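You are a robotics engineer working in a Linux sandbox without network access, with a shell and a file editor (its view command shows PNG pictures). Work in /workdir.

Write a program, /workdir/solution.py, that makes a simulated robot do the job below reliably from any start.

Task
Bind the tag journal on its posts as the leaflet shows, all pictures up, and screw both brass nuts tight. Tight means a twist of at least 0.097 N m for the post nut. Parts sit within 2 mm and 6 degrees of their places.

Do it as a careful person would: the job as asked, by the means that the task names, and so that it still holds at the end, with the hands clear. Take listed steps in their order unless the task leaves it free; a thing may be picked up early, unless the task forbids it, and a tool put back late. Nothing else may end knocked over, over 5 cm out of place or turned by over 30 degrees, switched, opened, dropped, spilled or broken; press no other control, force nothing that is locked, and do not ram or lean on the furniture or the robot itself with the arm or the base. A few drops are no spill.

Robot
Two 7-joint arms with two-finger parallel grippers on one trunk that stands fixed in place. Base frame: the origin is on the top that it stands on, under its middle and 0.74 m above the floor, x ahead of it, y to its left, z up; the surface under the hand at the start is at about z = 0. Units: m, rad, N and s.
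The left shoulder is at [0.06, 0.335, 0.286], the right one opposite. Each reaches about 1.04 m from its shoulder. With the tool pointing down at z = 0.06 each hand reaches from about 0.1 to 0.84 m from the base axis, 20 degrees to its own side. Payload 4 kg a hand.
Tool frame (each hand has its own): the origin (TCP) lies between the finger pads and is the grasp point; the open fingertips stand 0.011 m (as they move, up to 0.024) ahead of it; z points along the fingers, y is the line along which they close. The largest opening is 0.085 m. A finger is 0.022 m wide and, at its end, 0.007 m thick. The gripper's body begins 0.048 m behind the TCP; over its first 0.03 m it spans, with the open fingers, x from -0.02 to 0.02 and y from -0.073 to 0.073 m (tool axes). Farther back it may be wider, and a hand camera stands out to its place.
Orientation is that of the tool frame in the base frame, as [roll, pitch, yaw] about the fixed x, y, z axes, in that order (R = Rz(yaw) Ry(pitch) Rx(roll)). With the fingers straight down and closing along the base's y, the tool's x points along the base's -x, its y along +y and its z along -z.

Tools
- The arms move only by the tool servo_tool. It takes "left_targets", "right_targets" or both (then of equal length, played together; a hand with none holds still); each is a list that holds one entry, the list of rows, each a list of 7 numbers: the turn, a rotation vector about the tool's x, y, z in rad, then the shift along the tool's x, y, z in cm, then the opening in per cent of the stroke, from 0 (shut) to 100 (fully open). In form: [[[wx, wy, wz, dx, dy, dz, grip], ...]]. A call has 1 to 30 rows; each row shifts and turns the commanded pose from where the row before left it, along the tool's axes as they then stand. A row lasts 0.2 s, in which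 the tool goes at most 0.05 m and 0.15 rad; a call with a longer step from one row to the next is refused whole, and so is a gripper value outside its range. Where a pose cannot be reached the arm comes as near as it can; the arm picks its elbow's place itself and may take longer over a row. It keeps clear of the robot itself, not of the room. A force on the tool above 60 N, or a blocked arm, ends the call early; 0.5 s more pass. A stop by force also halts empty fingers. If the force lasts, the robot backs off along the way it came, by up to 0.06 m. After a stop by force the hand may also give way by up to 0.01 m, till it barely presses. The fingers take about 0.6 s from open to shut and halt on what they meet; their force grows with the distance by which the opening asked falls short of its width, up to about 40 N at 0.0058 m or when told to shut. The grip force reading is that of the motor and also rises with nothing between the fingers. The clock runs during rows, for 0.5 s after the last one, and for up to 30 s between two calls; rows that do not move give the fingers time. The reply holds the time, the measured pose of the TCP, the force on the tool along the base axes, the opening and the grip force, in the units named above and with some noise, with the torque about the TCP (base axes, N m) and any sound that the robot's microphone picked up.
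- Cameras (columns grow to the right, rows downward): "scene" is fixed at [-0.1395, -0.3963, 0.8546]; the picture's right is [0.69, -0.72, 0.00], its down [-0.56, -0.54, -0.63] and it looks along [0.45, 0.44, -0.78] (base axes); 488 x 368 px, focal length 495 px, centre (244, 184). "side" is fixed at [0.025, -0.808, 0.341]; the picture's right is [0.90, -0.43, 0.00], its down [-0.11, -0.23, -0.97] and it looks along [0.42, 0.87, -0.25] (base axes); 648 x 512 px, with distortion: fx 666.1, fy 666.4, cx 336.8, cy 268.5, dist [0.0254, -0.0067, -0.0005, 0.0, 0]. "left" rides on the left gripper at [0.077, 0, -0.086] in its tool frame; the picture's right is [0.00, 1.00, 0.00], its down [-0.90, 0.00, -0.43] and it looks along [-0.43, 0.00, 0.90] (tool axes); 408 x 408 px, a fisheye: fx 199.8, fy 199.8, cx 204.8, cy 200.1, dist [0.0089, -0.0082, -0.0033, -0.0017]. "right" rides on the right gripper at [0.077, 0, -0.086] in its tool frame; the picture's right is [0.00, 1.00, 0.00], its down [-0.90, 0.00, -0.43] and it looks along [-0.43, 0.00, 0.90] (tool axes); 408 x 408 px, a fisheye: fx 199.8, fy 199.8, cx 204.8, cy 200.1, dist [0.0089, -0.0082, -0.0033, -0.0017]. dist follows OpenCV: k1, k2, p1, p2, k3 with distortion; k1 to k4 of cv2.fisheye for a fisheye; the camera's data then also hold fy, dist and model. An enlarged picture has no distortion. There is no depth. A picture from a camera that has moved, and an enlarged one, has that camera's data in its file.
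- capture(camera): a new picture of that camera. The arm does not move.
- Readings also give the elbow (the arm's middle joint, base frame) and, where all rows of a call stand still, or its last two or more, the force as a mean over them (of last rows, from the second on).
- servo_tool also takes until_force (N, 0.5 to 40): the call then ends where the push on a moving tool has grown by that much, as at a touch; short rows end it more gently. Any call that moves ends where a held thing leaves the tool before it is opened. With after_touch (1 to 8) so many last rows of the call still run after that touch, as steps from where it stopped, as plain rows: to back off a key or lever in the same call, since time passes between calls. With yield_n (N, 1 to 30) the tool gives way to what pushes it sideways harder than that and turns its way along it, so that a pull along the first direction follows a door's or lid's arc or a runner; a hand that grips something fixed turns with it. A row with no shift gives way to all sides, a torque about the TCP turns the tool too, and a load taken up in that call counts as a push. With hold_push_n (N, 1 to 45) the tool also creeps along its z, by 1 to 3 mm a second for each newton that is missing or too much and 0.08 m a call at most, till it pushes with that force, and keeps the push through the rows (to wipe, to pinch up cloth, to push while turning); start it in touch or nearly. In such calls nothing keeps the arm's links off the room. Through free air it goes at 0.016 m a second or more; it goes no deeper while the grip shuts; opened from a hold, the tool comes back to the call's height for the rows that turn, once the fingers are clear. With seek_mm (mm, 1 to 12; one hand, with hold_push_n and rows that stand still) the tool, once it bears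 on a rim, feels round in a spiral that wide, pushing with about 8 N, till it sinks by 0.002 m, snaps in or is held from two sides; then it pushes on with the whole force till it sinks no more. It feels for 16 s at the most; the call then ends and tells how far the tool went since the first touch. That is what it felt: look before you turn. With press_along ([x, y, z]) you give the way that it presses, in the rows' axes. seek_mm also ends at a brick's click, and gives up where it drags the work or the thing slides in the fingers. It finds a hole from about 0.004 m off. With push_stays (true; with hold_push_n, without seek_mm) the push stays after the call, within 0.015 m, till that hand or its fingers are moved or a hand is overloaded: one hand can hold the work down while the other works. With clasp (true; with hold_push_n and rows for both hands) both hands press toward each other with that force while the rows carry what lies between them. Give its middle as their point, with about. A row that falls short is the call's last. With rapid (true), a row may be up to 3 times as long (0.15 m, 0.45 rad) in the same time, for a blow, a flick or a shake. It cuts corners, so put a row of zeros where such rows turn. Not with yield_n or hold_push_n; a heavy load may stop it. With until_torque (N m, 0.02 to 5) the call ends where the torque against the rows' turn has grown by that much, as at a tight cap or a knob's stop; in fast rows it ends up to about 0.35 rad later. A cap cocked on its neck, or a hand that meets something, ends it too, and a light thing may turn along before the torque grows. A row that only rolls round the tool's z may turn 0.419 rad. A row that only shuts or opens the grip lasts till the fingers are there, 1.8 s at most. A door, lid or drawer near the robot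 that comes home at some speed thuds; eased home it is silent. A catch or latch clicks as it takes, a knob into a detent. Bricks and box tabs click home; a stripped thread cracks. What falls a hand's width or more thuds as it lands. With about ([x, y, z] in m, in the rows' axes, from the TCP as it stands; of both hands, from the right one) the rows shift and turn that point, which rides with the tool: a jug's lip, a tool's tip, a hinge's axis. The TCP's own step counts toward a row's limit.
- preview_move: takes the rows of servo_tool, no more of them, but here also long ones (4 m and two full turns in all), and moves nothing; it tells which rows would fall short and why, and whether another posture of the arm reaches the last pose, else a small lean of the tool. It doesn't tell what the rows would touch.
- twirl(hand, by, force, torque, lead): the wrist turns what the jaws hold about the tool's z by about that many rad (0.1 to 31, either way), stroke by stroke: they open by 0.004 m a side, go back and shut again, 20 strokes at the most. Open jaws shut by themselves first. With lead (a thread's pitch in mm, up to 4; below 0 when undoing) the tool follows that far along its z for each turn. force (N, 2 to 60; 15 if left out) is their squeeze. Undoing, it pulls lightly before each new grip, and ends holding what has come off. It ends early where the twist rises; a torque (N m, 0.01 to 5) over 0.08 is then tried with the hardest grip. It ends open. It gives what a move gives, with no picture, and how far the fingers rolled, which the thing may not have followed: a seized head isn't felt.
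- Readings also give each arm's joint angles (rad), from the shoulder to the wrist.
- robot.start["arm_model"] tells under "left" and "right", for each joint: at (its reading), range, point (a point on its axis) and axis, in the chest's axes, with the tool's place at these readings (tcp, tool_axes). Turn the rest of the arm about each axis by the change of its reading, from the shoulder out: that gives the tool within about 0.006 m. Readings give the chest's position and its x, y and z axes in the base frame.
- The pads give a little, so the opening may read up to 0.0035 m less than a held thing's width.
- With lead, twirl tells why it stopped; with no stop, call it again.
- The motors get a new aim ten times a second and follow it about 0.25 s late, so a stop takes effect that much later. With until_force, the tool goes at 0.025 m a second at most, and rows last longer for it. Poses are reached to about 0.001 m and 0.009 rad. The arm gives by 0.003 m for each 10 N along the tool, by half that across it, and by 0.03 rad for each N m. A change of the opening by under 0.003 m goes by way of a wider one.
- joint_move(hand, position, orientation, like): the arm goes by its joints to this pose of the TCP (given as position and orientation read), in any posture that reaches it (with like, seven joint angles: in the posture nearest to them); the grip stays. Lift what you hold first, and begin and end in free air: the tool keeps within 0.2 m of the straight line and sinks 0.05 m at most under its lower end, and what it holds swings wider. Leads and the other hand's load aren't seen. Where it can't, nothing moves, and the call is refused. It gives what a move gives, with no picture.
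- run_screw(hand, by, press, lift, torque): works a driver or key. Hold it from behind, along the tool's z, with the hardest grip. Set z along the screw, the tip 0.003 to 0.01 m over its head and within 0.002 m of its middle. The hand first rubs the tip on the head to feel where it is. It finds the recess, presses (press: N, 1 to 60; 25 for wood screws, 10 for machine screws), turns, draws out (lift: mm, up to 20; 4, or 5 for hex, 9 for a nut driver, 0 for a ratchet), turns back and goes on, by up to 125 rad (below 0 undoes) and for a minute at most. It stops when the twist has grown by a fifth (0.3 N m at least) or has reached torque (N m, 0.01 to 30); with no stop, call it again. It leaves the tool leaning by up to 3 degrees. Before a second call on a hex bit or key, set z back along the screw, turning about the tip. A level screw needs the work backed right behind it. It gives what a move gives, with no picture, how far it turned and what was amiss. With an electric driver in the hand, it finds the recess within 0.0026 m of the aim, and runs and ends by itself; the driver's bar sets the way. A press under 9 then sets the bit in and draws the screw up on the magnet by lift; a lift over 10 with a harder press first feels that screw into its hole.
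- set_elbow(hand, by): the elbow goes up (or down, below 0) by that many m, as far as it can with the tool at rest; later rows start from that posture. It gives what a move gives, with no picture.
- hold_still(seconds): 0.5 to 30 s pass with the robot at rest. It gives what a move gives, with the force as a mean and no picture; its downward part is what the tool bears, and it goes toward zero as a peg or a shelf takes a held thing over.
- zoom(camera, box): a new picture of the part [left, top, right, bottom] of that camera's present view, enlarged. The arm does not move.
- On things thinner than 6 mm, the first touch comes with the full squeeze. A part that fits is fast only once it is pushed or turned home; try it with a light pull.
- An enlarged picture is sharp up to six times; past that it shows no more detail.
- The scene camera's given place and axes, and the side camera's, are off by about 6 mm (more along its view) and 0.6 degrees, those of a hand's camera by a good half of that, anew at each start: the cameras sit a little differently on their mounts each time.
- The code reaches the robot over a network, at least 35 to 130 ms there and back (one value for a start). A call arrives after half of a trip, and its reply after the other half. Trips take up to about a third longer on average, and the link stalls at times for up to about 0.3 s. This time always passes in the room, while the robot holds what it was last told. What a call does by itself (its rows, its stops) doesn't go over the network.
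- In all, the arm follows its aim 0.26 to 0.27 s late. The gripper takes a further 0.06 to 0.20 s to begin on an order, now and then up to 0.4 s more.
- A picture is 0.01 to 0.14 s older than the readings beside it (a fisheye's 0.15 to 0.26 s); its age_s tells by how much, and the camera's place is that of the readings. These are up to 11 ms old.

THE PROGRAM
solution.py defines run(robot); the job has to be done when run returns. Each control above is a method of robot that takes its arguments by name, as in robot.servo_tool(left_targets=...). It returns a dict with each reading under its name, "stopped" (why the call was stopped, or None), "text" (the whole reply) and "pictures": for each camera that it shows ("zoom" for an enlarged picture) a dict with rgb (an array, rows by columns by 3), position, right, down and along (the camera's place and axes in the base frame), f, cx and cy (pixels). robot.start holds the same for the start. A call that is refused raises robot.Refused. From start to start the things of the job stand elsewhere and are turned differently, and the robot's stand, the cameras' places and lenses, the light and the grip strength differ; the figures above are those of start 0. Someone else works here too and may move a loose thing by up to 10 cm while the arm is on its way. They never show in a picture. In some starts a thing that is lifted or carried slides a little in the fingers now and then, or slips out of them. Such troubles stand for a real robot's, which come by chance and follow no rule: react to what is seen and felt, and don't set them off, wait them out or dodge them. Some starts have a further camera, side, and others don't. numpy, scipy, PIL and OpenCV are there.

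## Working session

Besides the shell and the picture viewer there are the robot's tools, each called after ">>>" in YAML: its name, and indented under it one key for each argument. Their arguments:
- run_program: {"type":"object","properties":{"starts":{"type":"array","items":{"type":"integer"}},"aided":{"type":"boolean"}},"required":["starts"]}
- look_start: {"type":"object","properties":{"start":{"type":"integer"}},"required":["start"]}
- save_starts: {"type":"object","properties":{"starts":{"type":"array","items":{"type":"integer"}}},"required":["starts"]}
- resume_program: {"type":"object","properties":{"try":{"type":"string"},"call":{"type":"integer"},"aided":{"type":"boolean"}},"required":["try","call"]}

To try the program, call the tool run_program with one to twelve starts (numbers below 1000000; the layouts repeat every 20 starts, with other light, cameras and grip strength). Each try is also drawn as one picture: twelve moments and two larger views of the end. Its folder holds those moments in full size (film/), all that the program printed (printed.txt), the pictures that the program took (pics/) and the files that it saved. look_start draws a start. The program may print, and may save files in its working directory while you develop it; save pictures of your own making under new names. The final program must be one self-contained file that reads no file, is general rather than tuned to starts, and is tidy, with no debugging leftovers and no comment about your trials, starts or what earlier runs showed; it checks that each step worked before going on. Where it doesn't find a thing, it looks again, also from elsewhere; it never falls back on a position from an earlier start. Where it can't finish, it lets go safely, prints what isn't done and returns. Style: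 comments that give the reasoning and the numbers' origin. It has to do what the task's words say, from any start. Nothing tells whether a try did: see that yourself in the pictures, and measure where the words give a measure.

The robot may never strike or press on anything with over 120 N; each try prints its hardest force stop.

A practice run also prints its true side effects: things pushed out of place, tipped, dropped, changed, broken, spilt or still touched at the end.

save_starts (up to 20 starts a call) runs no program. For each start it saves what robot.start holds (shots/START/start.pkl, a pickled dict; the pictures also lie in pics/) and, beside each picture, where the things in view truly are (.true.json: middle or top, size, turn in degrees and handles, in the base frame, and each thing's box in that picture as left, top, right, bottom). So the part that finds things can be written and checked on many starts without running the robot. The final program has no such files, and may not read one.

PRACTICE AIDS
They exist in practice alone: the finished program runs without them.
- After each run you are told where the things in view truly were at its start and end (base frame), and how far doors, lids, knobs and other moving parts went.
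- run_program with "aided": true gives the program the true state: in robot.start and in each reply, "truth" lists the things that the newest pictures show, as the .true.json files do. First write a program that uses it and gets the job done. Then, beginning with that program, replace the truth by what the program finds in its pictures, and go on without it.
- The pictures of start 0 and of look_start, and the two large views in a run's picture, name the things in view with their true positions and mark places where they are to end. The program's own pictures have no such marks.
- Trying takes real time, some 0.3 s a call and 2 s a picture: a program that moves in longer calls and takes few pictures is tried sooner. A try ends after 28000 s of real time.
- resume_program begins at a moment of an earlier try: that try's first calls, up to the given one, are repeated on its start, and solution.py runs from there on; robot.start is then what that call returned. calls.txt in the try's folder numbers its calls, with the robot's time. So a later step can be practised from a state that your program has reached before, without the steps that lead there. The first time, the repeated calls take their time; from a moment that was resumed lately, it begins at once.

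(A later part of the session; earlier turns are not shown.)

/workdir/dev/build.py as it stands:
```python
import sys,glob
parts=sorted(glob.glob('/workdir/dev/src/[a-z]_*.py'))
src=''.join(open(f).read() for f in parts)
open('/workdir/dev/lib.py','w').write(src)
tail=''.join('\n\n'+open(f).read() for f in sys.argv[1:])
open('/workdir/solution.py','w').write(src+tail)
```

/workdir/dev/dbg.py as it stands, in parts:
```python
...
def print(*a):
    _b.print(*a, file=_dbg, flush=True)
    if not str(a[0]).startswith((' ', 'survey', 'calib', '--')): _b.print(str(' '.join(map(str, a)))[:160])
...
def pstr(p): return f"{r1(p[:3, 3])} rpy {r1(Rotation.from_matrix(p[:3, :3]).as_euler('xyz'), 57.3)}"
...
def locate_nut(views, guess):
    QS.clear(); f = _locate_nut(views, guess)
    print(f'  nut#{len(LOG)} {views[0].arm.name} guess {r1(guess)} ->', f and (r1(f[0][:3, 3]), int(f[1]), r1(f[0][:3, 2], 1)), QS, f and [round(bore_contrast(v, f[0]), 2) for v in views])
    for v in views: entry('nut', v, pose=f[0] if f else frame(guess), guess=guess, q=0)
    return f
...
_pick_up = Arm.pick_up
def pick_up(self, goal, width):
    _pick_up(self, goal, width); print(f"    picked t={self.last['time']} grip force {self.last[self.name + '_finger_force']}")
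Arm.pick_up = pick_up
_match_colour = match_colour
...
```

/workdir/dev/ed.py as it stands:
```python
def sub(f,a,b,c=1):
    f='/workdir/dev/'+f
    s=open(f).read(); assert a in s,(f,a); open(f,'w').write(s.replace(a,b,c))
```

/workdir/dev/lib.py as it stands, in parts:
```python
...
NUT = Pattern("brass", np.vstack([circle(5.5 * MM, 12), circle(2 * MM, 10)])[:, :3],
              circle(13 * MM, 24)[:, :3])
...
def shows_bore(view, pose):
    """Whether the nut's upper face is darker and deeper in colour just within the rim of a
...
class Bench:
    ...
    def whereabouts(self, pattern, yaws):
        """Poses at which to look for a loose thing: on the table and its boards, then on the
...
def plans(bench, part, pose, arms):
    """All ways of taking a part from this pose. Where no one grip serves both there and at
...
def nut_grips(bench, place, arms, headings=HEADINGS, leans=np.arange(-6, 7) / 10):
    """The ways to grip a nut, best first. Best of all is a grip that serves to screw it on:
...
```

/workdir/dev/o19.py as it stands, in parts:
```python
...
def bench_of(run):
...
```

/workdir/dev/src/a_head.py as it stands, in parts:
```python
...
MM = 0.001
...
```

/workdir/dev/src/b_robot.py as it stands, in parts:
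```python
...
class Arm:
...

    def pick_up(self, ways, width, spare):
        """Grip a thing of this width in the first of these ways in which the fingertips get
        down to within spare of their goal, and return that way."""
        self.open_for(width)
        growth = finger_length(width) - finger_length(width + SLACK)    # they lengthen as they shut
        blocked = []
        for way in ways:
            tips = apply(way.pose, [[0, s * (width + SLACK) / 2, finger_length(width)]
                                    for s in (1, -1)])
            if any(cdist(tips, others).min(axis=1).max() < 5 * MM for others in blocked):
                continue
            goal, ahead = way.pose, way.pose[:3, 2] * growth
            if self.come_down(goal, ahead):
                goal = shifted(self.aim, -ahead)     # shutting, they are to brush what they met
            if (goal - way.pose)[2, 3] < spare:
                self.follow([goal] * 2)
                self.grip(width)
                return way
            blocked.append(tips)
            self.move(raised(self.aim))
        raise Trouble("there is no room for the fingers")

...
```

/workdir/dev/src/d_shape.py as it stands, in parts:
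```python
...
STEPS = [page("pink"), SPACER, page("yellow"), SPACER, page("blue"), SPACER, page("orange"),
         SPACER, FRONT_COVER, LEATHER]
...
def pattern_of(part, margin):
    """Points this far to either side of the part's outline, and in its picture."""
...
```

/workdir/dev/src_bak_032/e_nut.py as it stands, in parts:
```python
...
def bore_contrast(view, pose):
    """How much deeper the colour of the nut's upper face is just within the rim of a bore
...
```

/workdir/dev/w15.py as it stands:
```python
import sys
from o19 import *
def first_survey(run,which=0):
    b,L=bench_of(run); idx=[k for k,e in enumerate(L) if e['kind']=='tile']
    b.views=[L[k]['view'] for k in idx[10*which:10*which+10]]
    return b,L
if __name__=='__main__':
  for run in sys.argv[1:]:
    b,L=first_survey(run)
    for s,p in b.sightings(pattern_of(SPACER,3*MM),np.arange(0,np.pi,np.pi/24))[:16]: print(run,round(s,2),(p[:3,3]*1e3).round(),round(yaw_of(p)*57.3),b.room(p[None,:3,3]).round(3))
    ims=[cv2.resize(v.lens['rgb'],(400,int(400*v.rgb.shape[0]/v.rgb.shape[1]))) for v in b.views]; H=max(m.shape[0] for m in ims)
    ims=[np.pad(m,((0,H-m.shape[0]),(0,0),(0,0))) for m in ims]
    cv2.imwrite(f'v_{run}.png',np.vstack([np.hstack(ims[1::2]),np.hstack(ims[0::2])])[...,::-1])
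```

```bash
cd /workdir/dev; cat src/f_bench.py src/g_stack.py
```

```text
# ----------------------------------------------------------------------------- the bench

# Places along y to look down from; each shows 0.24 m of the table between the fingers.
LOOKOUTS = {"left": (0.52, 0.32), "right": (0.12, -0.07, -0.26, -0.45)}
# Heading, lean, and where the cover lies ahead of and beside the tool's axis. Turning the
# hand shows where the camera sits; shifting it shows how the camera is turned.
CALIBRATION_LOOKS = [(1.57, 0, 0.06, -0.06), (1.57, 0, 0.06, 0.06), (1.57, -0.25, 0.035, 0),
                     (0.8, 0.2, 0.035, 0), (0, 0, 0.01, 0), (0, 0, 0.1, 0), (-0.5, -0.2, 0.035, 0)]


class Bench:
    """The two arms and what they have seen of the table."""

    def __init__(self, robot):
        self.arms = [Arm(robot, "right"), Arm(robot, "left")]
        self.views = [View(arm.lens, arm) for arm in self.arms]
        self.emptied = []            # places where the views show something that has gone
        self.rests = []              # (part, pose) of places that parts were taken from
        self.jig = self.leaflet = None
        self.stack = [ENDPAPER]      # what lies in the jig, from the bottom up

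    def use(self, arm):
        for other in self.arms:
            if other is not arm:
                other.park()
        return arm

    def let_go(self):
        """After a trouble: put back whatever a hand still holds, and lift the hands."""
        for arm in self.arms:
            if arm.picked_at is not None and arm.gap > 2 * MM:
                arm.set_down(arm.picked_at)
                arm.release()
            arm.picked_at = None
            if arm.aim[2, 3] < TRAVEL_HEIGHT - 0.01:
                arm.move(raised(arm.aim))

    def top(self, arm, count=None):
        """The pose of the stack's top face, or of the face of its lowest so many parts."""
        return shifted(arm.jig, UP * sum(part.thickness for part in self.stack[:count]))

    def shift_posts(self, was, now):
        change = levelled(now) @ inverse(was)
        change[2, 3] = 0
        for arm in self.arms:
            arm.jig = change @ arm.jig
        self.jig = self.arms[0].jig

    def follow_posts(self, arm):
        """The cover has play in the jig and the jig can slide: see where the topmost page
        or cover now lies (a strip is too short to give the turn)."""
        count = 1 + max(k for k, part in enumerate(self.stack) if not part.is_strip)
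        marker, was = replace(self.stack[count - 1], hidden=0.012), self.top(arm, count)
        now = locate([arm.look_at(marker, was, 0.015)], marker, was, ON_THE_STACK, STACK_MOVED)
        if now is not None:
            self.shift_posts(was, now)
        return now is not None

    def check_jig(self, arm):
        """Make sure, with a thing in the hand over it, that nobody has moved the jig."""
        plate = shifted(arm.jig, -UP * 3 * MM)
        pose, score = match_colour([arm.look_at(JIG, plate, 0.012)], pattern_of(JIG, 4 * MM), plate,
                                   np.array(STACK_MOVED))
        if score < 0.25 or distance(pose, plate) > 0.01:
            raise Trouble("the jig is not where it was")

    def find_stack(self):
        """After a trouble and a new survey: go over the stack and place the posts anew."""
        arm = self.use(self.arms[0])
        for seen in self.sightings(pattern_of(JIG, 4 * MM),
                                   yaw_of(self.jig) + np.arange(-1.4, 1.41, 0.07))[:1]:
            if np.linalg.norm((seen - self.jig)[:2, 3]) > 0.015:
                self.shift_posts(self.jig, seen)
        arm.open_for(STROKE)
        axes = hand_axes(np.pi / 2 * np.sign(self.jig[1, 0]))    # the camera toward the free end
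        arm.travel(raised(frame(apply(arm.jig, [0.02, 0, 0]), axes)))
        return arm

    def get_ready(self, again):
        if not again:
            for arm in self.arms:    # up and back from the leaflet, which is 0.265 m high
                arm.move(frame([0.36, arm.aim[1, 3], 0.36], arm.aim[:3, :3]), 0.04)
            for arm in sorted(self.arms, key=lambda arm: -arm.side * arm.aim[1, 3]):
                arm.park()
        if not all(self.find_posts(arm) for arm in self.arms):
            raise Trouble("the jig and its posts were not found")
        self.jig = self.arms[0].jig
        for arm in self.arms:        # the leaflet's foot is at least 0.07 m beyond this
            arm.lane = (0.2, apply(self.jig, JIG.middle)[0] + 0.12)
        self.survey()

    def find_posts(self, arm):
        """Look at the back cover from several sides, to place it and calibrate the camera."""
        seen = self.sightings(pattern_of(JIG, 4 * MM), np.arange(0, np.pi, np.pi / 36))
        if not seen:
            return False
        guess = shifted(seen[0], UP * (BACK_COVER_TOP - PART_TOP))
        views = []
        for heading, lean, ahead, aside in CALIBRATION_LOOKS:
            axes = hand_axes(-arm.side * heading, lean)
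            place = apply(guess, JIG.middle) - axes @ [ahead, aside, 0.1]
            pose = arm.within_reach(frame(place, axes))
            if arm.reaches(pose):
                self.use(arm).travel(pose)
                views.append(arm.zoom(apply(guess, ENDPAPER.corners(0.018))))
        arm.mount = np.zeros(6)
        if len(views) < 3 or calibrate(arm, views, guess) < 0.7:
            return False
        # The endpaper looks the same from both ends; the posts stand at one of them.
        ends = [arm.jig, arm.jig @ frame(2 * JIG.middle, turn("z", np.pi))]
        shafts = np.array([[0, y * POST_SPACING, z * POST_HEIGHT] for y in (-0.5, 0.5)
                           for z in (0.1, 0.3, 0.5, 0.7, 0.9)])
        brass = [np.mean([sample(view.share("brass"), view.project(apply(end, shafts)))
                          for view in views]) for end in ends]
        arm.jig = ends[int(np.argmax(brass))]
        return max(brass) > 2 * min(brass) + 0.1

    def survey(self, attempt=0):
        """New pictures of the whole table from above; each attempt looks from elsewhere."""
        self.views, self.emptied = [], []
        aside = (0.0, 0.05, -0.05)[attempt % 3]
        for arm in sorted(self.arms, key=lambda arm: arm.parked):
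            arm.open_for(STROKE)     # wide open, the fingers hide least
            for y in np.array(LOOKOUTS[arm.name]) + aside:
                self.use(arm).travel(frame([arm.lane[1] - abs(aside), y, 0.25], hand_axes(0.0)))
                for span in ((0.06, 0.34), (0.32, 0.60)):
                    self.views.append(arm.zoom([[x, y + side, 0.01] for x in span
                                                for side in (-0.15, 0, 0.15)]))
        if self.jig is not None and self.leaflet is None:
            self.find_leaflet()

    def find_leaflet(self):
        views = self.views + [View(arm.lens, arm) for arm in self.arms]
        seen = [(score, pose, view) for view in views
                for score, pose in spot(view, LEAFLET, np.arange(-0.16, 0.17, 0.04), 0.0)
                if pose[0, 3] > view.arm.lane[1] + 0.03]
        if seen:
            _, pose, view = max(seen, key=lambda sighting: sighting[0])
            self.leaflet, _ = match_colour([view], LEAFLET, pose,
                                           np.array([6 * MM, 6 * MM] + [1e-4] * 3 + [0.04]), 3 * MM)

    def sightings(self, pattern, yaws, height=PART_TOP):
        """The poses at which the views from above show this pattern, best first."""
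        seen = [sighting for view in self.views for sighting in spot(view, pattern, yaws, height)]
        kept, taken = [], [place for place in self.emptied if abs(place[2] - height) < 5 * MM]
        for _, pose in sorted(seen, key=lambda sighting: -sighting[0]):
            middle = apply(pose, pattern.points.mean(axis=0))
            if all(np.linalg.norm(middle - place) > 0.02 for place in taken):
                kept.append(pose)
                taken.append(middle)
        return kept

    def whereabouts(self, pattern, yaws):
        """Poses at which to look for a loose thing: on the table and its boards, then on the
        jig and on the stack, where it may have fallen. Each place is given once."""
        def beyond(part, place):
            corners = part.corners(0)[[1, -2]] + [-UP, UP]
            return box_distance(apply(inverse(self.jig), place), *corners)

        for base, height in ((None, PART_TOP), (JIG, BACK_COVER_TOP + 5 * MM),
                             (FRONT_COVER, self.top(self.arms[0])[2, 3] + 0.01)):
            left = 6
            for pose in self.sightings(pattern, yaws, height):
                place = apply(pose, pattern.points.mean(axis=0))
                there = beyond(base, place) < 0.015 if base else beyond(JIG, place) > 0
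                if left and there and self.room(place[None])[0] > 0:
                    self.emptied.append(place)
                    left -= 1
                    yield pose

    def free_places(self):
        """Places round which the views from above show 6 cm of bare table, mat or board."""
        places = grid((0.17, 0.6), (-0.53, 0.53), 0.0, 0.002)
        free = np.zeros(places.shape[:2], bool)
        for view in self.views:
            fine = cv2.GaussianBlur(view.colours(), (0, 0), 1.5)
            edges = abs(fine - cv2.GaussianBlur(fine, (0, 0), 4)).max(axis=2)
            # The mat's grain gives up to 0.04, the rim of any thing over 0.1.
            bare = (sample(edges, view.project(places)) < 0.05) & view.shows(places)
            free |= cv2.erode(bare.astype(np.uint8), np.ones((31, 31)), borderValue=0) > 0
        return places[::15, ::15][free[::15, ::15]]

    def beside(self, arm, pose):
        """A pose some 5 cm from this one, for a second look."""
        options = [shifted(pose, 0.05 * sign * pose[:3, axis] * [1, 1, 0])
                   for axis, sign in ((1, 1), (1, -1), (0, -1), (0, 1))]
        return next((option for option in options
                     if arm.reaches(option) and self.clearance(option, STROKE) > 0.015), pose)

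    def room(self, points):
        """How far points are from the leaflet, the trunk, the arms' columns and the walls."""
        x, y, z = points.T
        jig_x, jig_y, _ = apply(self.jig, JIG.middle)
        column = 0.047 + 0.2 * np.maximum(z - 0.2, 0)    # it widens into shoulder and upper arm
        distances = [np.hypot(x - SHOULDER[0], abs(y) - SHOULDER[1]) - column,
                     np.hypot(x, y) - 0.045, jig_x + 0.44 - x, jig_y + 0.69 - y,
                     box_distance(points, [-0.1, -0.025, 0], [0.07, 0.025, 0.1])]
        # Until it is found, the leaflet counts as standing all along the back.
        leaflet = frame([jig_x + 0.18, 0, 0]) if self.leaflet is None else self.leaflet
        deep, along, high = apply(inverse(leaflet), points).T
        face = high * np.cos(LEAFLET_SLOPE) - deep * np.sin(LEAFLET_SLOPE)
        beside = abs(along) - LEAFLET_SIZE[1] / 2 if self.leaflet is not None else face
        distances.append(np.max([face, -deep, beside, high - LEAFLET_SIZE[2]], axis=0))
        return np.min(distances, axis=0)

    def clearance(self, pose, gap):
        """The least room that any piece of the hand has at this pose."""
        fingers = [[x, side * (gap / 2 + 0.003), finger_length(gap) - back, 0.006]
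                   for x in (-0.006, 0.006) for side in (1, -1) for back in (0.006, 0.03)]
        balls = np.vstack([HAND_BALLS, fingers])
        centres = apply(pose, balls[:, :3])
        in_jig = apply(inverse(self.jig), centres)
        low, high = JIG.corners(0)[[1, -2]]
        room = np.minimum(self.room(centres), box_distance(in_jig, low, high))
        body = slice(len(HAND_BALLS))    # the fingers are meant to come close to board and stack
        to_stack = box_distance(in_jig[body], [-0.011, -0.03, 0], [0.105, 0.03, 0.05])
        room[body] = np.min([room[body], centres[body, 2] - BOARD_TOP, to_stack], axis=0)
        return float((room - balls[:, 3]).min())


# ------------------------------------------------------------------------------ stacking

TIP_BELOW = 2.5 * MM     # the fingertips reach this far under a part, so the pads cover its edge
PartWay = namedtuple("PartWay", "cost arm pose grip goal")    # pose: the tool's, as it grips


def grip_width(part):
    """Strips lie with their ends on rails, so they are gripped across, like the pages."""
    return part.length[1] - part.length[0] if part.is_strip else 2 * part.half_width


def grips(part, farthest):
    """Ways to hold a part, at most this far from its holes: (cost, the tool's pose in the
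    part's frame). Next to the holes is best: there a push from the posts cannot lever it round."""
    if part.is_strip:
        places, headings = [(0, 0), (0, 0.012), (0, -0.012)], (np.pi / 2, -np.pi / 2)
    else:
        places, headings = [(x, 0) for x in (0.005, 0.025, 0.055, 0.09) if x < farthest], (0, np.pi)
    for place, heading, lean in product(places, headings, np.arange(-4, 5) / 10):
        axes = hand_axes(heading, lean)
        tip = np.r_[place, FINGER_HALF_WIDTH * abs(np.sin(lean)) - part.thickness - TIP_BELOW]
        # With the camera over a page's free end, the fingers hide least of the page.
        yield (abs(lean) + 0.05 * (heading == np.pi) + 50 * np.hypot(*place),
               frame(tip - axes[:, 2] * finger_length(grip_width(part)), axes))


def seats(bench, arm, part):
    """Where the part belongs; a strip may go on either way round."""
    seat = shifted(bench.top(arm), UP * part.thickness)
    return [seat, seat @ frame(axes=turn("z", np.pi))] if part.is_strip else [seat]


def ways(bench, part, pose, arms, stop=None):
    """The ways of taking a part from a pose to the posts, or else to a stop; best first."""
    found = []
    for cost, grip in grips(part, 0.03 if stop is None else np.inf):
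        room = bench.clearance(pose @ grip, grip_width(part) + SLACK)
        for arm in arms if room > -5 * MM else []:
            for goal in seats(bench, arm, part) if stop is None else [stop]:
                ends = [pose @ grip, goal @ grip]
                if all(arm.reaches(end) and arm.reaches(raised(end)) for end in ends):
                    rolls = sum(abs(arm.posture(end)[2]) for end in ends)
                    span = max(np.linalg.norm(end[:3, 3] - arm.shoulder) for end in ends)
                    total = cost + 0.02 * rolls + 0.3 * span + 40 * max(0.01 - room, 0)
                    found.append(PartWay(total, arm, ends[0], grip, goal))
    return sorted(found, key=lambda way: way.cost)


def plans(bench, part, pose, arms):
    """All ways of taking a part from this pose. Where no one grip serves both there and at
    the posts, the goal is an empty rest from which one does."""
    yield from ways(bench, part, pose, arms)
    for other, rest in bench.rests:
        if other.length == part.length and ways(bench, part, rest, bench.arms):
            yield from ways(bench, part, pose, arms, rest)


def find_part(bench, part):
    """Go over to each place where the part was seen, until close looks confirm it. It takes
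    two of them, from different sides, to tell how high a thin thing lies."""
    yaws = np.arange(0, np.pi if part.is_strip else 2 * np.pi, np.pi / 24)
    for guess in bench.whereabouts(pattern_of(part, 3 * MM), yaws):
        way = next(plans(bench, part, guess, bench.arms), None)
        if way is None:
            continue
        arm = bench.use(way.arm)
        arm.open_for(grip_width(part))
        arm.travel(bench.beside(arm, raised(way.pose)))
        first = arm.look_at(part, guess, 0.03)
        pose = locate([first], part, guess, LYING_FLAT, LYING_ANYHOW)
        if pose is None:
            continue
        arm.move(raised(levelled(pose) @ way.grip), 0.025)
        pose = locate([first, arm.look_at(part, pose, 0.008)], part, pose, AS_EXPECTED, SLID)
        if pose is not None:
            return arm, pose
    raise Trouble(f"the {part.name} was not found within reach")


def lower_onto_posts(bench, arm, part, grip, seat):
    """See how the part lies in the fingers, line its holes up with the posts and slide it down."""
    over = shifted(seat, UP * (arm.jig[2, 3] + POST_HEIGHT + 0.014 - seat[2, 3]))
    arm.travel(over @ grip)
    bench.check_jig(arm)
    for _ in range(2):
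        held = arm.pose @ inverse(grip)
        held = locate([arm.look_at(part, held, 0.012)], part, held, AS_EXPECTED, SLID)
        if held is None or not arm.holds(grip_width(part)):
            raise Trouble(f"the {part.name} is not seen in the fingers")
        grip = inverse(held) @ arm.pose
        arm.move(over @ grip)
        # The fingertips may meet the stack first; from there the part slides down by itself.
        tips = [[x, 0, finger_length(arm.gap)] for x in (-FINGER_HALF_WIDTH, FINGER_HALF_WIDTH)]
        under = max(-apply(grip, tips)[:, 2].min() - part.thickness, 0)
        # A hole can catch on a post's tip, or on the shoulder where its thread ends. Swaying
        # pushes the post to one side of the hole, and on the way back passes through the middle.
        left = []                # how much of the way was left at each stop
        while len(left) < 6 or left[-1] < left[-6] - 3 * MM:
            if left:
                sway = min(1.55 + len(left) / 4, 3) * MM
                arm.wiggle(seat[:3, :3] @ turn("z", 1.2 * (len(left) - 1)) @ [sway, 0, 0])
            arm.feel(shifted(arm.aim, UP * ((seat @ grip - arm.aim)[2, 3] - MM)), 3)
            if not arm.holds(grip_width(part)):
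                raise Trouble(f"the {part.name} left the fingers")
            left.append((arm.pose - seat @ grip)[2, 3])
            if left[-1] < under + 2.5 * MM:
                return
        arm.move(over @ grip)
    raise Trouble(f"the {part.name} did not go on the posts")


def lies_on_stack(bench, arm, part):
    """See whether the part lies in its place, and if so count it to the stack. Lying flat
    with a post outside its hole, it would be at least 9 mm or 0.25 rad off."""
    seat = seats(bench, arm, part)[0]
    marker = part if part.is_strip else replace(part, hidden=0.012)
    pose = locate([arm.look_at(marker, seat, 0.012)], marker, seat, ON_THE_STACK, STACK_MOVED)
    if pose is None or not is_near(pose, seat, 7 * MM, 0.15):
        return False
    bench.stack.append(part)
    return True


def stack_part(bench, part, again):
    if again:
        arm = bench.find_stack()
        done = lies_on_stack(bench, arm, part)
        bench.follow_posts(arm)
        if done:
            return
    for _ in range(2):
        arm, pose = find_part(bench, part)
        # On a flat surface the fingertips stop TIP_BELOW short, and heights are seen to 2 mm.
        way = arm.pick_up(plans(bench, part, pose, [arm]), grip_width(part), TIP_BELOW + 3 * MM)
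        if not again:
            bench.rests.append((part, pose))
        if distance(way.goal, bench.top(arm)) < 0.01:
            lower_onto_posts(bench, arm, part, way.grip, way.goal)
            arm.release()
            if lies_on_stack(bench, arm, part):
                bench.follow_posts(arm)
                return
            break
        arm.set_down(way.goal @ way.grip)
        arm.release()
        bench.survey()
    raise Trouble(f"the {part.name} does not lie on the stack")
```

```bash
cd /workdir/dev; cat src/h_nuts.py src/z_run.py
```

```text
# ------------------------------------------------------------------------------ the nuts

PITCH = 0.0008                   # the posts carry an M5 thread
TIGHT, FIRM = 0.11, 0.135        # N m: the asked 0.097 and a margin; a last turn tries for more
NUT_SPARE = 1.5 * MM             # fingertips that stop any higher do not get past a nut's middle
HEADINGS = np.arange(-np.pi, np.pi, np.pi / 6)
# The fingers can lean this far to either side before their corners meet the table. That is
# 71 degrees in all, and a nut falls the rest of a quarter turn by itself.
TIPPING_LEAN = 0.62
FIRST_TURN = 3.6                 # rad: what the wrist can give in one stroke, with room to spare
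NutWay = namedtuple("NutWay", "cost arm pose heading lean")


def at_nut(place, heading, lean=0.0):
    """The tool's pose for a grip on a nut. The fingertips reach some 2 mm past its middle:
    downward if they are upright, sideways if they lean, so that their corner clears the table."""
    axes = hand_axes(heading, lean)
    tip = place + np.r_[4 * MM * axes[:2, 2],
                        np.clip(FINGER_HALF_WIDTH * abs(np.sin(lean)) - 5 * MM, -2 * MM, 0)]
    return frame(tip - axes[:, 2] * finger_length(NUT_WIDTH), axes)


def strain(bench, arm, pose):
    """How awkward it is for an arm to come down to this pose; inf if it cannot."""
    if not (arm.reaches(pose) and arm.reaches(raised(pose))):
        return np.inf
    room = min(bench.clearance(end, NUT_WIDTH + SLACK) for end in (pose, raised(pose)))
    wrist, _, roll = arm.posture(pose)
    stretch = abs(np.linalg.norm(wrist - arm.shoulder) - np.mean(REACH))
    return np.inf if room < 0 else 0.03 * abs(roll) + 10 * max(0.03 - room, 0) + 0.3 * stretch


def post_tip(arm, side):
    return apply(arm.jig, [0, side * POST_SPACING / 2, POST_HEIGHT])


def reaches_posts(arm):
    return all(any(arm.reaches(at_nut(post_tip(arm, side) + UP * 0.03, heading))
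                   for heading in HEADINGS) for side in (1, -1))


def nut_grips(bench, place, arms, headings=HEADINGS, leans=np.arange(-6, 7) / 10):
    """The ways to grip a nut, best first. Best of all is a grip that serves to screw it on:
    upright, and by an arm that reaches the posts. A nut that lies against something takes a
    grip off the middle of the fingers, since they are wider than it."""
    found = []
    for arm in arms:
        away = not reaches_posts(arm)
        for heading, lean, aside in product(headings, leans, (0, 6 * MM, -6 * MM)):
            pose = at_nut(place + turn("z", heading) @ [aside, 0, 0], heading, lean)
            cost = strain(bench, arm, pose) + abs(lean) + (lean != 0 or away) + 80 * abs(aside)
            if cost < np.inf:
                found.append(NutWay(cost, arm, pose, heading, lean))
    return sorted(found, key=lambda way: way.cost)


def look_at_nut(bench, arm, guess, grip):
    """Two close looks at a place from above a grip pose."""
    bench.use(arm).open_for(NUT_WIDTH)
    arm.travel(bench.beside(arm, raised(grip)))
    around = guess + circle(0.035, 8)[:, :3]
    first = arm.zoom(around)
    arm.move(raised(grip), 0.025)
    return [first, arm.zoom(around)]


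def find_nut(bench, guesses):
    """Go over to each of these places until close looks show a nut that is not on a post."""
    def is_loose(place):
        return all(np.linalg.norm(place - post_tip(bench.arms[0], side)) > 0.01 for side in (1, -1))

    for guess in filter(is_loose, guesses):
        for way in nut_grips(bench, guess, bench.arms)[:1]:
            found = locate_nut(look_at_nut(bench, way.arm, guess, way.pose), guess)
            if found and is_loose(found[0][:3, 3]):
                return (way.arm, *found)
    raise Trouble("no loose nut was found within reach")


def work_place(bench, arm, leans):
    """The best free place and heading at which an arm can hold a nut at all these leans, and
    from which the nut can then be taken to the posts; None if there is none."""
    options = []
    for place in bench.free_places() + UP * NUT_WIDTH / 2:
        for heading in HEADINGS:
            if all(arm.reaches(at_nut(place, heading, lean)) for lean in leans):
                cost = sum(strain(bench, arm, at_nut(place, heading, lean)) for lean in leans)
                options.append((cost, place, heading))
    takers = [other for other in bench.arms if reaches_posts(other)]
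    for cost, place, heading in sorted(options, key=lambda option: option[0]):
        if cost < np.inf and nut_grips(bench, place, takers, leans=[0]):
            return place, heading
    return None


def tip_nut(arm, place, heading, lean, leans):
    """Grip the nut that stands between the fingers at one lean and set it down at the other,
    so that it makes a quarter turn; returns its new place."""
    # Opened just a little, the fingers keep the nut from rolling off as they swing round it.
    arm.set_gap(NUT_WIDTH + 5 * MM)
    arm.arrive([at_nut(place + UP * 4 * MM, heading, swing)
                for swing in np.linspace(lean, leans[0], 26)])
    # Feeling for the table gives the deepest grip, and the nut's height with it.
    arm.feel(shifted(arm.aim, -UP * 0.012), 2)
    place = place + UP * ((arm.aim - at_nut(place, heading, leans[0]))[2, 3] + MM)
    arm.move(at_nut(place, heading, leans[0]))
    arm.grip(NUT_WIDTH)
    held = arm.in_fingers(place)
    arm.move(shifted(arm.aim, UP * 0.02))
    arm.move(at_nut(place + UP * 0.02, heading, leans[1]))
    arm.feel(at_nut(place - UP * 5 * MM, heading, leans[1]), 2)
    # Falling the rest of the way about its edge takes its middle 2.5 mm farther.
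    fall = turn("z", heading) @ [2.5 * MM * np.sign(leans[0]), 0, 0]
    return np.r_[(apply(arm.pose, held) + fall)[:2], place[2]]


def move_nut(bench, nut, quarters):
    """Carry a nut to a free place and tip it there by so many quarter turns; returns its place."""
    # A nut on its side tips along with the hand only if it is gripped across its axis. A grip
    # by its ends just gets it out of a tight spot.
    dome = np.arctan2(nut[1, 2], nut[0, 2])
    headings = [(dome, dome + np.pi), (dome + np.pi / 2, dome - np.pi / 2)]
    leans = np.array([-TIPPING_LEAN, TIPPING_LEAN] if quarters else [])
    for arm in sorted(bench.arms, key=lambda arm: arm.parked):
        options = [way for some in (headings if quarters == 1 else [HEADINGS])
                   for way in nut_grips(bench, nut[:3, 3], [arm], some)]
        goal = options and work_place(bench, arm, (0, options[0].lean, *leans))
        if goal:
            break
    else:
        raise Trouble("a nut lies out of reach")
    way = bench.use(arm).pick_up(options, NUT_WIDTH, NUT_SPARE)
    if quarters == 1:
        facing = round(np.cos(way.heading - dome))
        quarters, leans = abs(facing), leans * facing
    (place, heading), lean, held = goal, way.lean, arm.in_fingers(nut[:3, 3])
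    axes = hand_axes(heading, lean)
    arm.set_down(frame(place + UP * BOARD_TOP - axes @ held, axes))
    place = apply(arm.pose, held)
    for _ in range(quarters):
        place, lean = tip_nut(arm, place, heading, lean, leans), leans[1]
    arm.release()
    arm.move(raised(at_nut(place, heading)))
    return place


def fetch_nut(bench):
    """Pick up a nut with its dome up; returns the arm and the nut's place in its tool frame."""
    guesses = (pose[:3, 3] for pose in bench.whereabouts(NUT, [0.0]))
    for _ in range(5):
        arm, nut, quarters = find_nut(bench, guesses)
        options = nut_grips(bench, nut[:3, 3], [arm], leans=[0])
        if quarters == 0 and options and reaches_posts(arm):
            arm.pick_up(options, NUT_WIDTH, NUT_SPARE)
            return arm, arm.in_fingers(nut[:3, 3])
        guesses = [move_nut(bench, nut, quarters)]
    raise Trouble("a nut could not be stood upright")


def over_post(arm, side, roll):
    """The heading at which an arm stands over a post with its wrist rolled about so far."""
    rolls = [arm.posture(at_nut(post_tip(arm, side), heading))[2] for heading in HEADINGS]
    return HEADINGS[abs(np.array(rolls) - roll).argmin()]


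def start_nut(bench, arm, held, side):
    """Set the nut in the fingers on a post and give it its first half turn."""
    axes = hand_axes(over_post(arm, side, -FIRST_TURN / 2))

    def foot_at(height):
        return frame(post_tip(arm, side) + UP * (height + NUT_WALL / 2) - axes @ held, axes)

    arm.travel(foot_at(0.014))
    bench.check_jig(arm)
    expected = apply(arm.pose, held)
    view = arm.zoom(expected + circle(0.015, 8)[:, :3])
    nut, agreement = fit_nut([view], frame(expected), upright_within(MM))
    if agreement < 0.5 or shows_bore(view, nut) or not arm.holds(NUT_WIDTH):
        raise Trouble("the nut is not seen upright in the fingers")
    held = arm.in_fingers(nut[:3, 3])
    arm.move(foot_at(0.005))
    try:
        # The bore takes in the post's tip by 1 to 2 mm before the thread meets it.
        for attempt in range(4):
            if attempt:
                arm.wiggle(turn("z", 1.2 * (attempt - 1)) @ [(1.25 + attempt / 4) * MM, 0, 0])
            arm.feel(shifted(arm.aim, UP * (foot_at(-0.004) - arm.aim)[2, 3]), 2, MM)
            if not arm.holds(NUT_WIDTH):
                raise Trouble("the nut left the fingers")
            if (arm.pose - foot_at(0))[2, 3] < -0.7 * MM:
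                break
        arm.turn_on(apply(arm.pose, held), FIRST_TURN)
    finally:
        # Once it has touched, the thread may hold the nut: lifting it would lift the book.
        arm.release()


def nut_on_post(bench, arm, side):
    """The place of the nut on this post, or None if the post has none."""
    tip = post_tip(arm, side)
    views = look_at_nut(bench, arm, tip, at_nut(tip, over_post(arm, side, 0.0)))
    # A nut's middle lies level with the post's tip when it is home, and 4 mm higher at first.
    expected = frame(tip + UP * 2 * MM)
    rough, score = match_colour(views, NUT, expected, upright_within(3 * MM))
    nut, agreement = fit_nut(views, rough, upright_within(3 * MM))
    there = distance(nut, expected) < 6 * MM and score > 0.3 and agreement > 0.48
    return nut[:3, 3] if there else None


def tighten_nut(bench, side, again=False):
    """Screw the nut on a post down till its twist rises, and see that it sits on the stack."""
    if again:
        bench.find_stack()
    arm = min(bench.arms, key=lambda arm: (not reaches_posts(arm), arm.parked))
    tight = False
    # Six turns bring a nut down, and one twirl gives two and a half. The hand and the jig
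    # wander by a millimetre or two meanwhile, so each twirl begins with a new look.
    for _ in range(6):
        nut = nut_on_post(bench, arm, side)
        bench.follow_posts(arm)
        if nut is None:
            raise Trouble("a post has no nut")
        if tight:
            if nut[2] - NUT_WALL / 2 > bench.top(arm)[2, 3] + 2 * MM:
                raise Trouble("a nut is stuck above the stack")
            return
        arm.move(at_nut(nut + UP * 0.012, over_post(arm, side, 0.0)))
        if arm.feel(at_nut(nut, over_post(arm, side, 0.0)), 3):
            raise Trouble("the fingers did not get round the nut")
        tight = arm.twirl(31, TIGHT, PITCH)
        if tight:
            arm.twirl(1.0, FIRM, PITCH)
    raise Trouble("a nut does not get tight")


def fit_nut_to_post(bench, side, again):
    if not again or nut_on_post(bench, bench.find_stack(), side) is None:
        if again:
            bench.follow_posts(bench.arms[0])
        elif side == 1:
            bench.survey()       # the nuts are easier to tell with the coloured parts gone
        start_nut(bench, *fetch_nut(bench), side)
    tighten_nut(bench, side)


# ------------------------------------------------------------------------------- the job

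ATTEMPTS = 8


def work_through(robot, bench, jobs):
    """Do the jobs in order, each with new looks after a trouble; returns those left undone."""
    for done, (name, job) in enumerate(jobs):
        for attempt in range(ATTEMPTS):
            try:
                if attempt:
                    bench.let_go()
                    bench.survey(attempt)
                job(attempt > 0)
                break
            except (Trouble, robot.Refused) as trouble:
                print(f"Trouble ({name}): {trouble}")
        else:
            return [name for name, _ in jobs[done:]]
    return []


def run(robot):
    bench = Bench(robot)
    jobs = [("find the posts", bench.get_ready)]
    jobs += [(f"step {number}, the {part.name}", partial(stack_part, bench, part))
             for number, part in enumerate(STEPS, 2)]
    jobs += [("screw on the first nut", partial(fit_nut_to_post, bench, 1)),
             ("screw on the second nut", partial(fit_nut_to_post, bench, -1)),
             # The second nut presses the stack together a little more.
             ("tighten the first nut again", partial(tighten_nut, bench, 1))]
    undone = work_through(robot, bench, jobs)
    try:
        bench.let_go()
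        for arm in bench.arms:
            arm.park()
    except (Trouble, robot.Refused) as trouble:
        print(f"The hands could not be taken clear: {trouble}")
    if undone:
        print("Not done: " + "; ".join(undone))
    else:
        print("The journal is bound and both nuts are tight.")
```

```bash
cd /workdir/dev; cat off.py; cat o19.py; cat w16.py; ls ../runs | tail -40; grep -h -E "^Trouble" ../runs/03[012]*/debug.txt | sort | uniq -c | sort -rn | head -30; df -h /workdir | tail -1
```

```text
import pickle,sys,time
import lib
from lib import *
from mont import mont
from load import truth
class FakeRobot:
    def __init__(s,st): s.start=st
def load(path):
    st,out=pickle.load(open(path,'rb'))
    r=FakeRobot(st); arms={n:Arm(r,n) for n in ('left','right')}
    views=[]
    for k,a,g,p in out:
        arms[a].gap=g; views.append((k,View(p,arms[a])))
    return st,arms,views
def draw(view,part,pose,im=None,col=(255,0,0),s=2):
    if im is None: im=cv2.resize(view.lens['rgb'],None,fx=s,fy=s,interpolation=cv2.INTER_CUBIC)
    if part is JIG: pts=sides(*ENDPAPER.length,ENDPAPER.half_width,2*MM,2*MM)[:,:3]
    else: pts=contours(part,apply(inverse(pose),view.camera[:3,3]))[:,:3]
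    P=apply(pose,pts); ok=view.shows(P)
    for p,o in zip(view.project(P),ok):
        if o: cv2.circle(im,tuple(np.round(((p+.5)*s-.5)*16).astype(int)),12,col,-1,cv2.LINE_AA,4)
    return im
from v import *
from nuttruth import NUTS
def bench_of(run):
    st,L=log(run); b=Bench(FakeRobot(st))
    for arm in b.arms:
        e=[e for e in L if e['kind']=='calib' and e['arm']==arm.name][-1]; arm.mount=e['mount']; arm.jig=e['pose']
        if arm.jig[1,0]>0: arm.jig=arm.jig@frame(2*JIG.middle,turn('z',np.pi))
        arm.lane=(.2,apply(arm.jig,JIG.middle)[0]+.12)
    b.jig=b.arms[0].jig; b.views=[e['view'] for e in L if e['kind']=='tile'][-12:]
    for v in b.views: v.arm.lane=b.arms[0].lane
    b.find_leaflet(); return b,L
if __name__=='__main__':
    b,L=bench_of('027_start15')
    print(b.jig[:3,3], yaw_of(b.jig))
    g=np.array([.160,-.345,.019])
    for o in nut_grips(b,g,b.arms)[:8]: print(round(o[0],2),o[1].name,round(o[2],2),o[3],b.clearance(raised(at_nut(g,o[2],o[3])),NUT_GAP))
import sys
from w15 import *
for run in sys.argv[1:]:
    b,L=bench_of(run); idx=[k for k,e in enumerate(L) if e['kind']=='tile']
    for w in range(len(idx)//10):
        b.views=[L[k]['view'] for k in idx[10*w:10*w+10]]
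        o=[(round(s,2),(p[:2,3]*1e3).round().astype(int).tolist()) for s,p in b.sightings(NUT,[0.0]) if b.room(p[None,:3,3])[0]>0]
        print(run,w,idx[10*w],o[:11])
        for v in b.views: v.shares=None
028_start4
028_start8
029_start24
029_start28
029_start34
029_start44
029_start54
029_start8
030_start0
030_start15
030_start19
030_start22
030_start24
030_start28
030_start31
030_start34
031_start61
031_start63
031_start65
031_start66
031_start67
031_start69
031_start70
031_start72
031_start73
031_start76
031_start77
031_start78
032_start101
032_start103
032_start80
032_start82
032_start84
032_start85
032_start88
032_start91
032_start92
032_start94
032_start95
032_start99
     15 Trouble (screw on the second nut): no loose nut was found
      8 Trouble (screw on the second nut): a nut did not come down tight on the stack
      8 Trouble (screw on the first nut): a nut did not come down tight on the stack
      4 Trouble (step 3, the spacer strip): the spacer strip did not go on the posts
      4 Trouble (screw on the first nut): the fingers missed
      1 Trouble (step 9, the spacer strip): the spacer strip was not found
      1 Trouble (step 9, the spacer strip): the spacer strip did not go on the posts
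      1 Trouble (step 7, the spacer strip): the spacer strip was not found
      1 Trouble (step 7, the spacer strip): the spacer strip did not go on the posts
      1 Trouble (step 11, the leather strip): the leather strip left the fingers
      1 Trouble (step 10, the front cover): the left arm stopped: stopped in row 11 (left hand): the held thing left the tool; the commanded pose is now the measured one
      1 Trouble (screw on the second nut): the fingers missed
      1 Trouble (screw on the second nut): a post has no nut
      1 Trouble (screw on the first nut): the right arm stopped: stopped in row 9 (right hand): the held thing left the tool; the commanded pose is now the measured one
      1 Trouble (screw on the first nut): the right arm stopped: stopped in row 4 (right hand): the force on the tool passed its limit at 63 N (the readings are from after the stop); the commanded pose is now the measured one
      1 Trouble (screw on the first nut): the right arm stopped: stopped in row 30 (right hand): the held thing left the tool; the commanded pose is now the measured one
      1 Trouble (screw on the first nut): the right arm stopped: stopped in row 18 (right hand): the force on the tool passed its limit at 60 N (the readings are from after the stop); the commanded pose is now the measured one
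      1 Trouble (screw on the first nut): the right arm stopped: stopped in row 13 (right hand): the held thing left the tool; the commanded pose is now the measured one
      1 Trouble (screw on the first nut): the nut did not go on its post
      1 Trouble (screw on the first nut): the left arm stopped: stopped in row 23 (left hand): the held thing left the tool; the commanded pose is now the measured one
      1 Trouble (screw on the first nut): a post has no nut
/dev/vda        252G  6.9G   75G   9% /
```

```bash
cd /workdir/dev; python3 - <<'E'
from ed import sub
sub('dbg.py',"[round(bore_contrast(v, f[0]), 2) for v in views]","[int(shows_bore(v, f[0])) for v in views]")
sub('dbg.py','''def pick_up(self, goal, width):
    _pick_up(self, goal, width); print(f"    picked t={self.last['time']} grip force {self.last[self.name + '_finger_force']}")
''','''def pick_up(self, ways, width, spare):
    way = _pick_up(self, ways, width, spare); print(f"    picked t={self.last['time']} cost {way.cost:.2f} {pstr(way.pose)} grip force {self.last[self.name + '_finger_force']}")
    return way
''')
E
python3 build.py dbg.py; cat v.py; cat w15.py
cat > p1.py <<'E'
import sys,time
from w15 import *
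for run in sys.argv[1:]:
    b,L=bench_of(run); idx=[k for k,e in enumerate(L) if e['kind']=='tile']
    b.views=[L[k]['view'] for k in idx[12:24]]; b.emptied=[]
    t=time.process_time()
    for part in STEPS:
        yaws = np.arange(0, np.pi if part.is_strip else 2 * np.pi, np.pi / 24)
        g=next(b.whereabouts(pattern_of(part,3*MM),yaws),None)
        way=next(plans(b,part,g,b.arms),None) if g is not None else None
        print(run,part.name,g is not None and (g[:3,3]*1e3).round(), way and (round(way.cost,2),way.arm.name),round(time.process_time()-t,1))
    for p in b.whereabouts(NUT,[0.]):
        w=nut_grips(b,p[:3,3],b.arms)
        print('nut',(p[:3,3]*1e3).round(),w and (round(w[0].cost,2),w[0].arm.name,w[0].lean),round(time.process_time()-t,1))
E
python3 p1.py 032_start82 2>&1 | tail -40
```

```text
import sys
from off import *
def log(run):
    f=open(f'/workdir/runs/{run}/log.pkl','rb'); st=pickle.load(f); L=[]
    if isinstance(st,tuple): st,L=st
    while f.peek(1): L.append(pickle.load(f))
    r=FakeRobot(st); arms={n:Arm(r,n) for n in ('left','right')}
    for e in L:
        a=Arm(r,e['arm']); a.gap=e['gap']; a.mount=e['mount']; a.white=e['white']; e['view']=View(e['lens'],a)
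    return st,L
PARTS={p.name:p for p in STEPS+[ENDPAPER]}
def nut_overlay(v,pose):
    im=cv2.resize(v.lens['rgb'],None,fx=2,fy=2,interpolation=cv2.INTER_CUBIC)
    for p in v.project(apply(pose,NUT_RINGS[::4])): cv2.circle(im,tuple(np.round(((p+.5)*2-.5)*16).astype(int)),24,(0,255,255),-1,cv2.LINE_AA,4)
    return im
if __name__=='__main__':
    st,L=log(sys.argv[1]); ims=[]
    for k in map(int,sys.argv[2:]):
        e=L[k]; v=e['view']
        im=draw(v,PARTS[e['part']],e['pose'],s=2) if e['kind']=='locate' else nut_overlay(v,e['pose']) if e['kind']=='nut' else v.lens['rgb']
        s=520/max(im.shape[:2]); ims.append(cv2.resize(im,None,fx=s,fy=s,interpolation=cv2.INTER_AREA))
    W=3 if len(ims)>4 else 2
    rows=[]
    for i in range(0,len(ims),W):
        row=np.zeros((max(m.shape[0] for m in ims[i:i+W]),520*W,3),np.uint8)
        for j,m in enumerate(ims[i:i+W]): row[:m.shape[0],520*j:520*j+m.shape[1]]=m
        rows.append(row)
    cv2.imwrite('v1.png',np.vstack(rows)[...,::-1])
import sys
from o19 import *
def first_survey(run,which=0):
    b,L=bench_of(run); idx=[k for k,e in enumerate(L) if e['kind']=='tile']
    b.views=[L[k]['view'] for k in idx[10*which:10*which+10]]
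    return b,L
if __name__=='__main__':
  for run in sys.argv[1:]:
    b,L=first_survey(run)
    for s,p in b.sightings(pattern_of(SPACER,3*MM),np.arange(0,np.pi,np.pi/24))[:16]: print(run,round(s,2),(p[:3,3]*1e3).round(),round(yaw_of(p)*57.3),b.room(p[None,:3,3]).round(3))
    ims=[cv2.resize(v.lens['rgb'],(400,int(400*v.rgb.shape[0]/v.rgb.shape[1]))) for v in b.views]; H=max(m.shape[0] for m in ims)
    ims=[np.pad(m,((0,H-m.shape[0]),(0,0),(0,0))) for m in ims]
    cv2.imwrite(f'v_{run}.png',np.vstack([np.hstack(ims[1::2]),np.hstack(ims[0::2])])[...,::-1])
032_start82 pink page block False None 11.5
032_start82 spacer strip [254. 134.  19.] None 14.3
032_start82 yellow page block False None 26.9
032_start82 spacer strip [495. 234.  19.] None 29.6
032_start82 blue page block [575. 189.  19.] None 32.1
032_start82 spacer strip [197. 456.  19.] (np.float64(0.44), 'left') 34.8
032_start82 orange page block False None 48.0
032_start82 spacer strip [369. 444.  19.] (np.float64(0.15), 'left') 50.9
032_start82 front cover [232.  90.  34.] (np.float64(0.9), 'left') 57.3
032_start82 leather strip [186.  86.  19.] (np.float64(1.12), 'left') 59.1
nut [ 331. -234.   19.] (np.float64(0.05), 'left', np.float64(0.0)) 60.5
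nut [ 551. -282.   19.] (np.float64(0.06), 'right', np.float64(0.0)) 60.7
nut [ 205. -188.   19.] (np.float64(0.03), 'left', np.float64(0.0)) 61.0
nut [ 205. -156.   19.] (np.float64(0.02), 'left', np.float64(0.0)) 61.2
nut [278.  82.  34.] (np.float64(0.27), 'right', np.float64(0.0)) 62.6
nut [250. -16.  34.] (np.float64(0.29), 'left', np.float64(0.0)) 63.0
nut [280.   4.  34.] (np.float64(0.29), 'right', np.float64(0.0)) 63.3
nut [260. 104.  34.] (np.float64(0.27), 'right', np.float64(0.0)) 63.6
nut [202.  86.  34.] (np.float64(0.28), 'right', np.float64(0.0)) 63.9
nut [236. 104.  34.] (np.float64(0.27), 'right', np.float64(0.0)) 64.2
nut [282.  78.  39.] (np.float64(0.22), 'right', np.float64(0.0)) 65.7
nut [282.   2.  39.] (np.float64(0.24), 'right', np.float64(0.0)) 66.0
nut [264. 104.  39.] (np.float64(0.22), 'right', np.float64(0.0)) 66.3
nut [256. -18.  39.] (np.float64(0.23), 'left', np.float64(0.0)) 66.7
nut [206.  88.  39.] (np.float64(0.23), 'right', np.float64(0.0)) 67.0
nut [246.  88.  39.] (np.float64(0.22), 'right', np.float64(0.0)) 67.3
```

```bash
cd /workdir/dev; sed -i 's/idx\[12:24\]/idx[0:12]/' p1.py; python3 p1.py 032_start82 032_start88 2>&1 | grep -v "^nut"
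```

```text
032_start82 pink page block [216. 292.  19.] (np.float64(0.52), 'right') 5.7
032_start82 spacer strip [ 223. -148.   19.] (np.float64(0.2), 'right') 8.4
032_start82 yellow page block [342. 434.  19.] (np.float64(0.42), 'left') 14.5
032_start82 spacer strip [ 221. -102.   19.] (np.float64(0.2), 'right') 17.2
032_start82 blue page block [218. 436.  19.] (np.float64(0.73), 'left') 20.0
032_start82 spacer strip [ 225. -194.   19.] (np.float64(0.23), 'left') 22.6
032_start82 orange page block [340. 290.  19.] (np.float64(0.41), 'left') 28.2
032_start82 spacer strip [ 225. -240.   19.] (np.float64(0.24), 'left') 30.8
032_start82 front cover [343. -99.  19.] (np.float64(0.45), 'left') 34.4
032_start82 leather strip [ 227. -286.   19.] (np.float64(0.25), 'left') 36.6
032_start88 pink page block [266. 228.  19.] (np.float64(0.51), 'right') 5.2
032_start88 spacer strip [ 269. -167.   19.] (np.float64(0.18), 'right') 7.9
032_start88 yellow page block [390. 371.  19.] (np.float64(0.43), 'left') 13.9
032_start88 spacer strip [ 271. -213.   19.] (np.float64(0.18), 'right') 16.6
032_start88 blue page block [266. 369.  19.] (np.float64(0.65), 'right') 19.5
032_start88 spacer strip [ 271. -259.   19.] (np.float64(0.25), 'left') 22.2
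032_start88 orange page block [390. 228.  19.] (np.float64(0.42), 'left') 27.8
032_start88 spacer strip [ 271. -305.   19.] (np.float64(0.26), 'left') 30.6
032_start88 front cover [ 392. -168.   19.] (np.float64(0.47), 'left') 34.6
032_start88 leather strip [ 271. -349.   19.] (np.float64(0.27), 'right') 36.9
```

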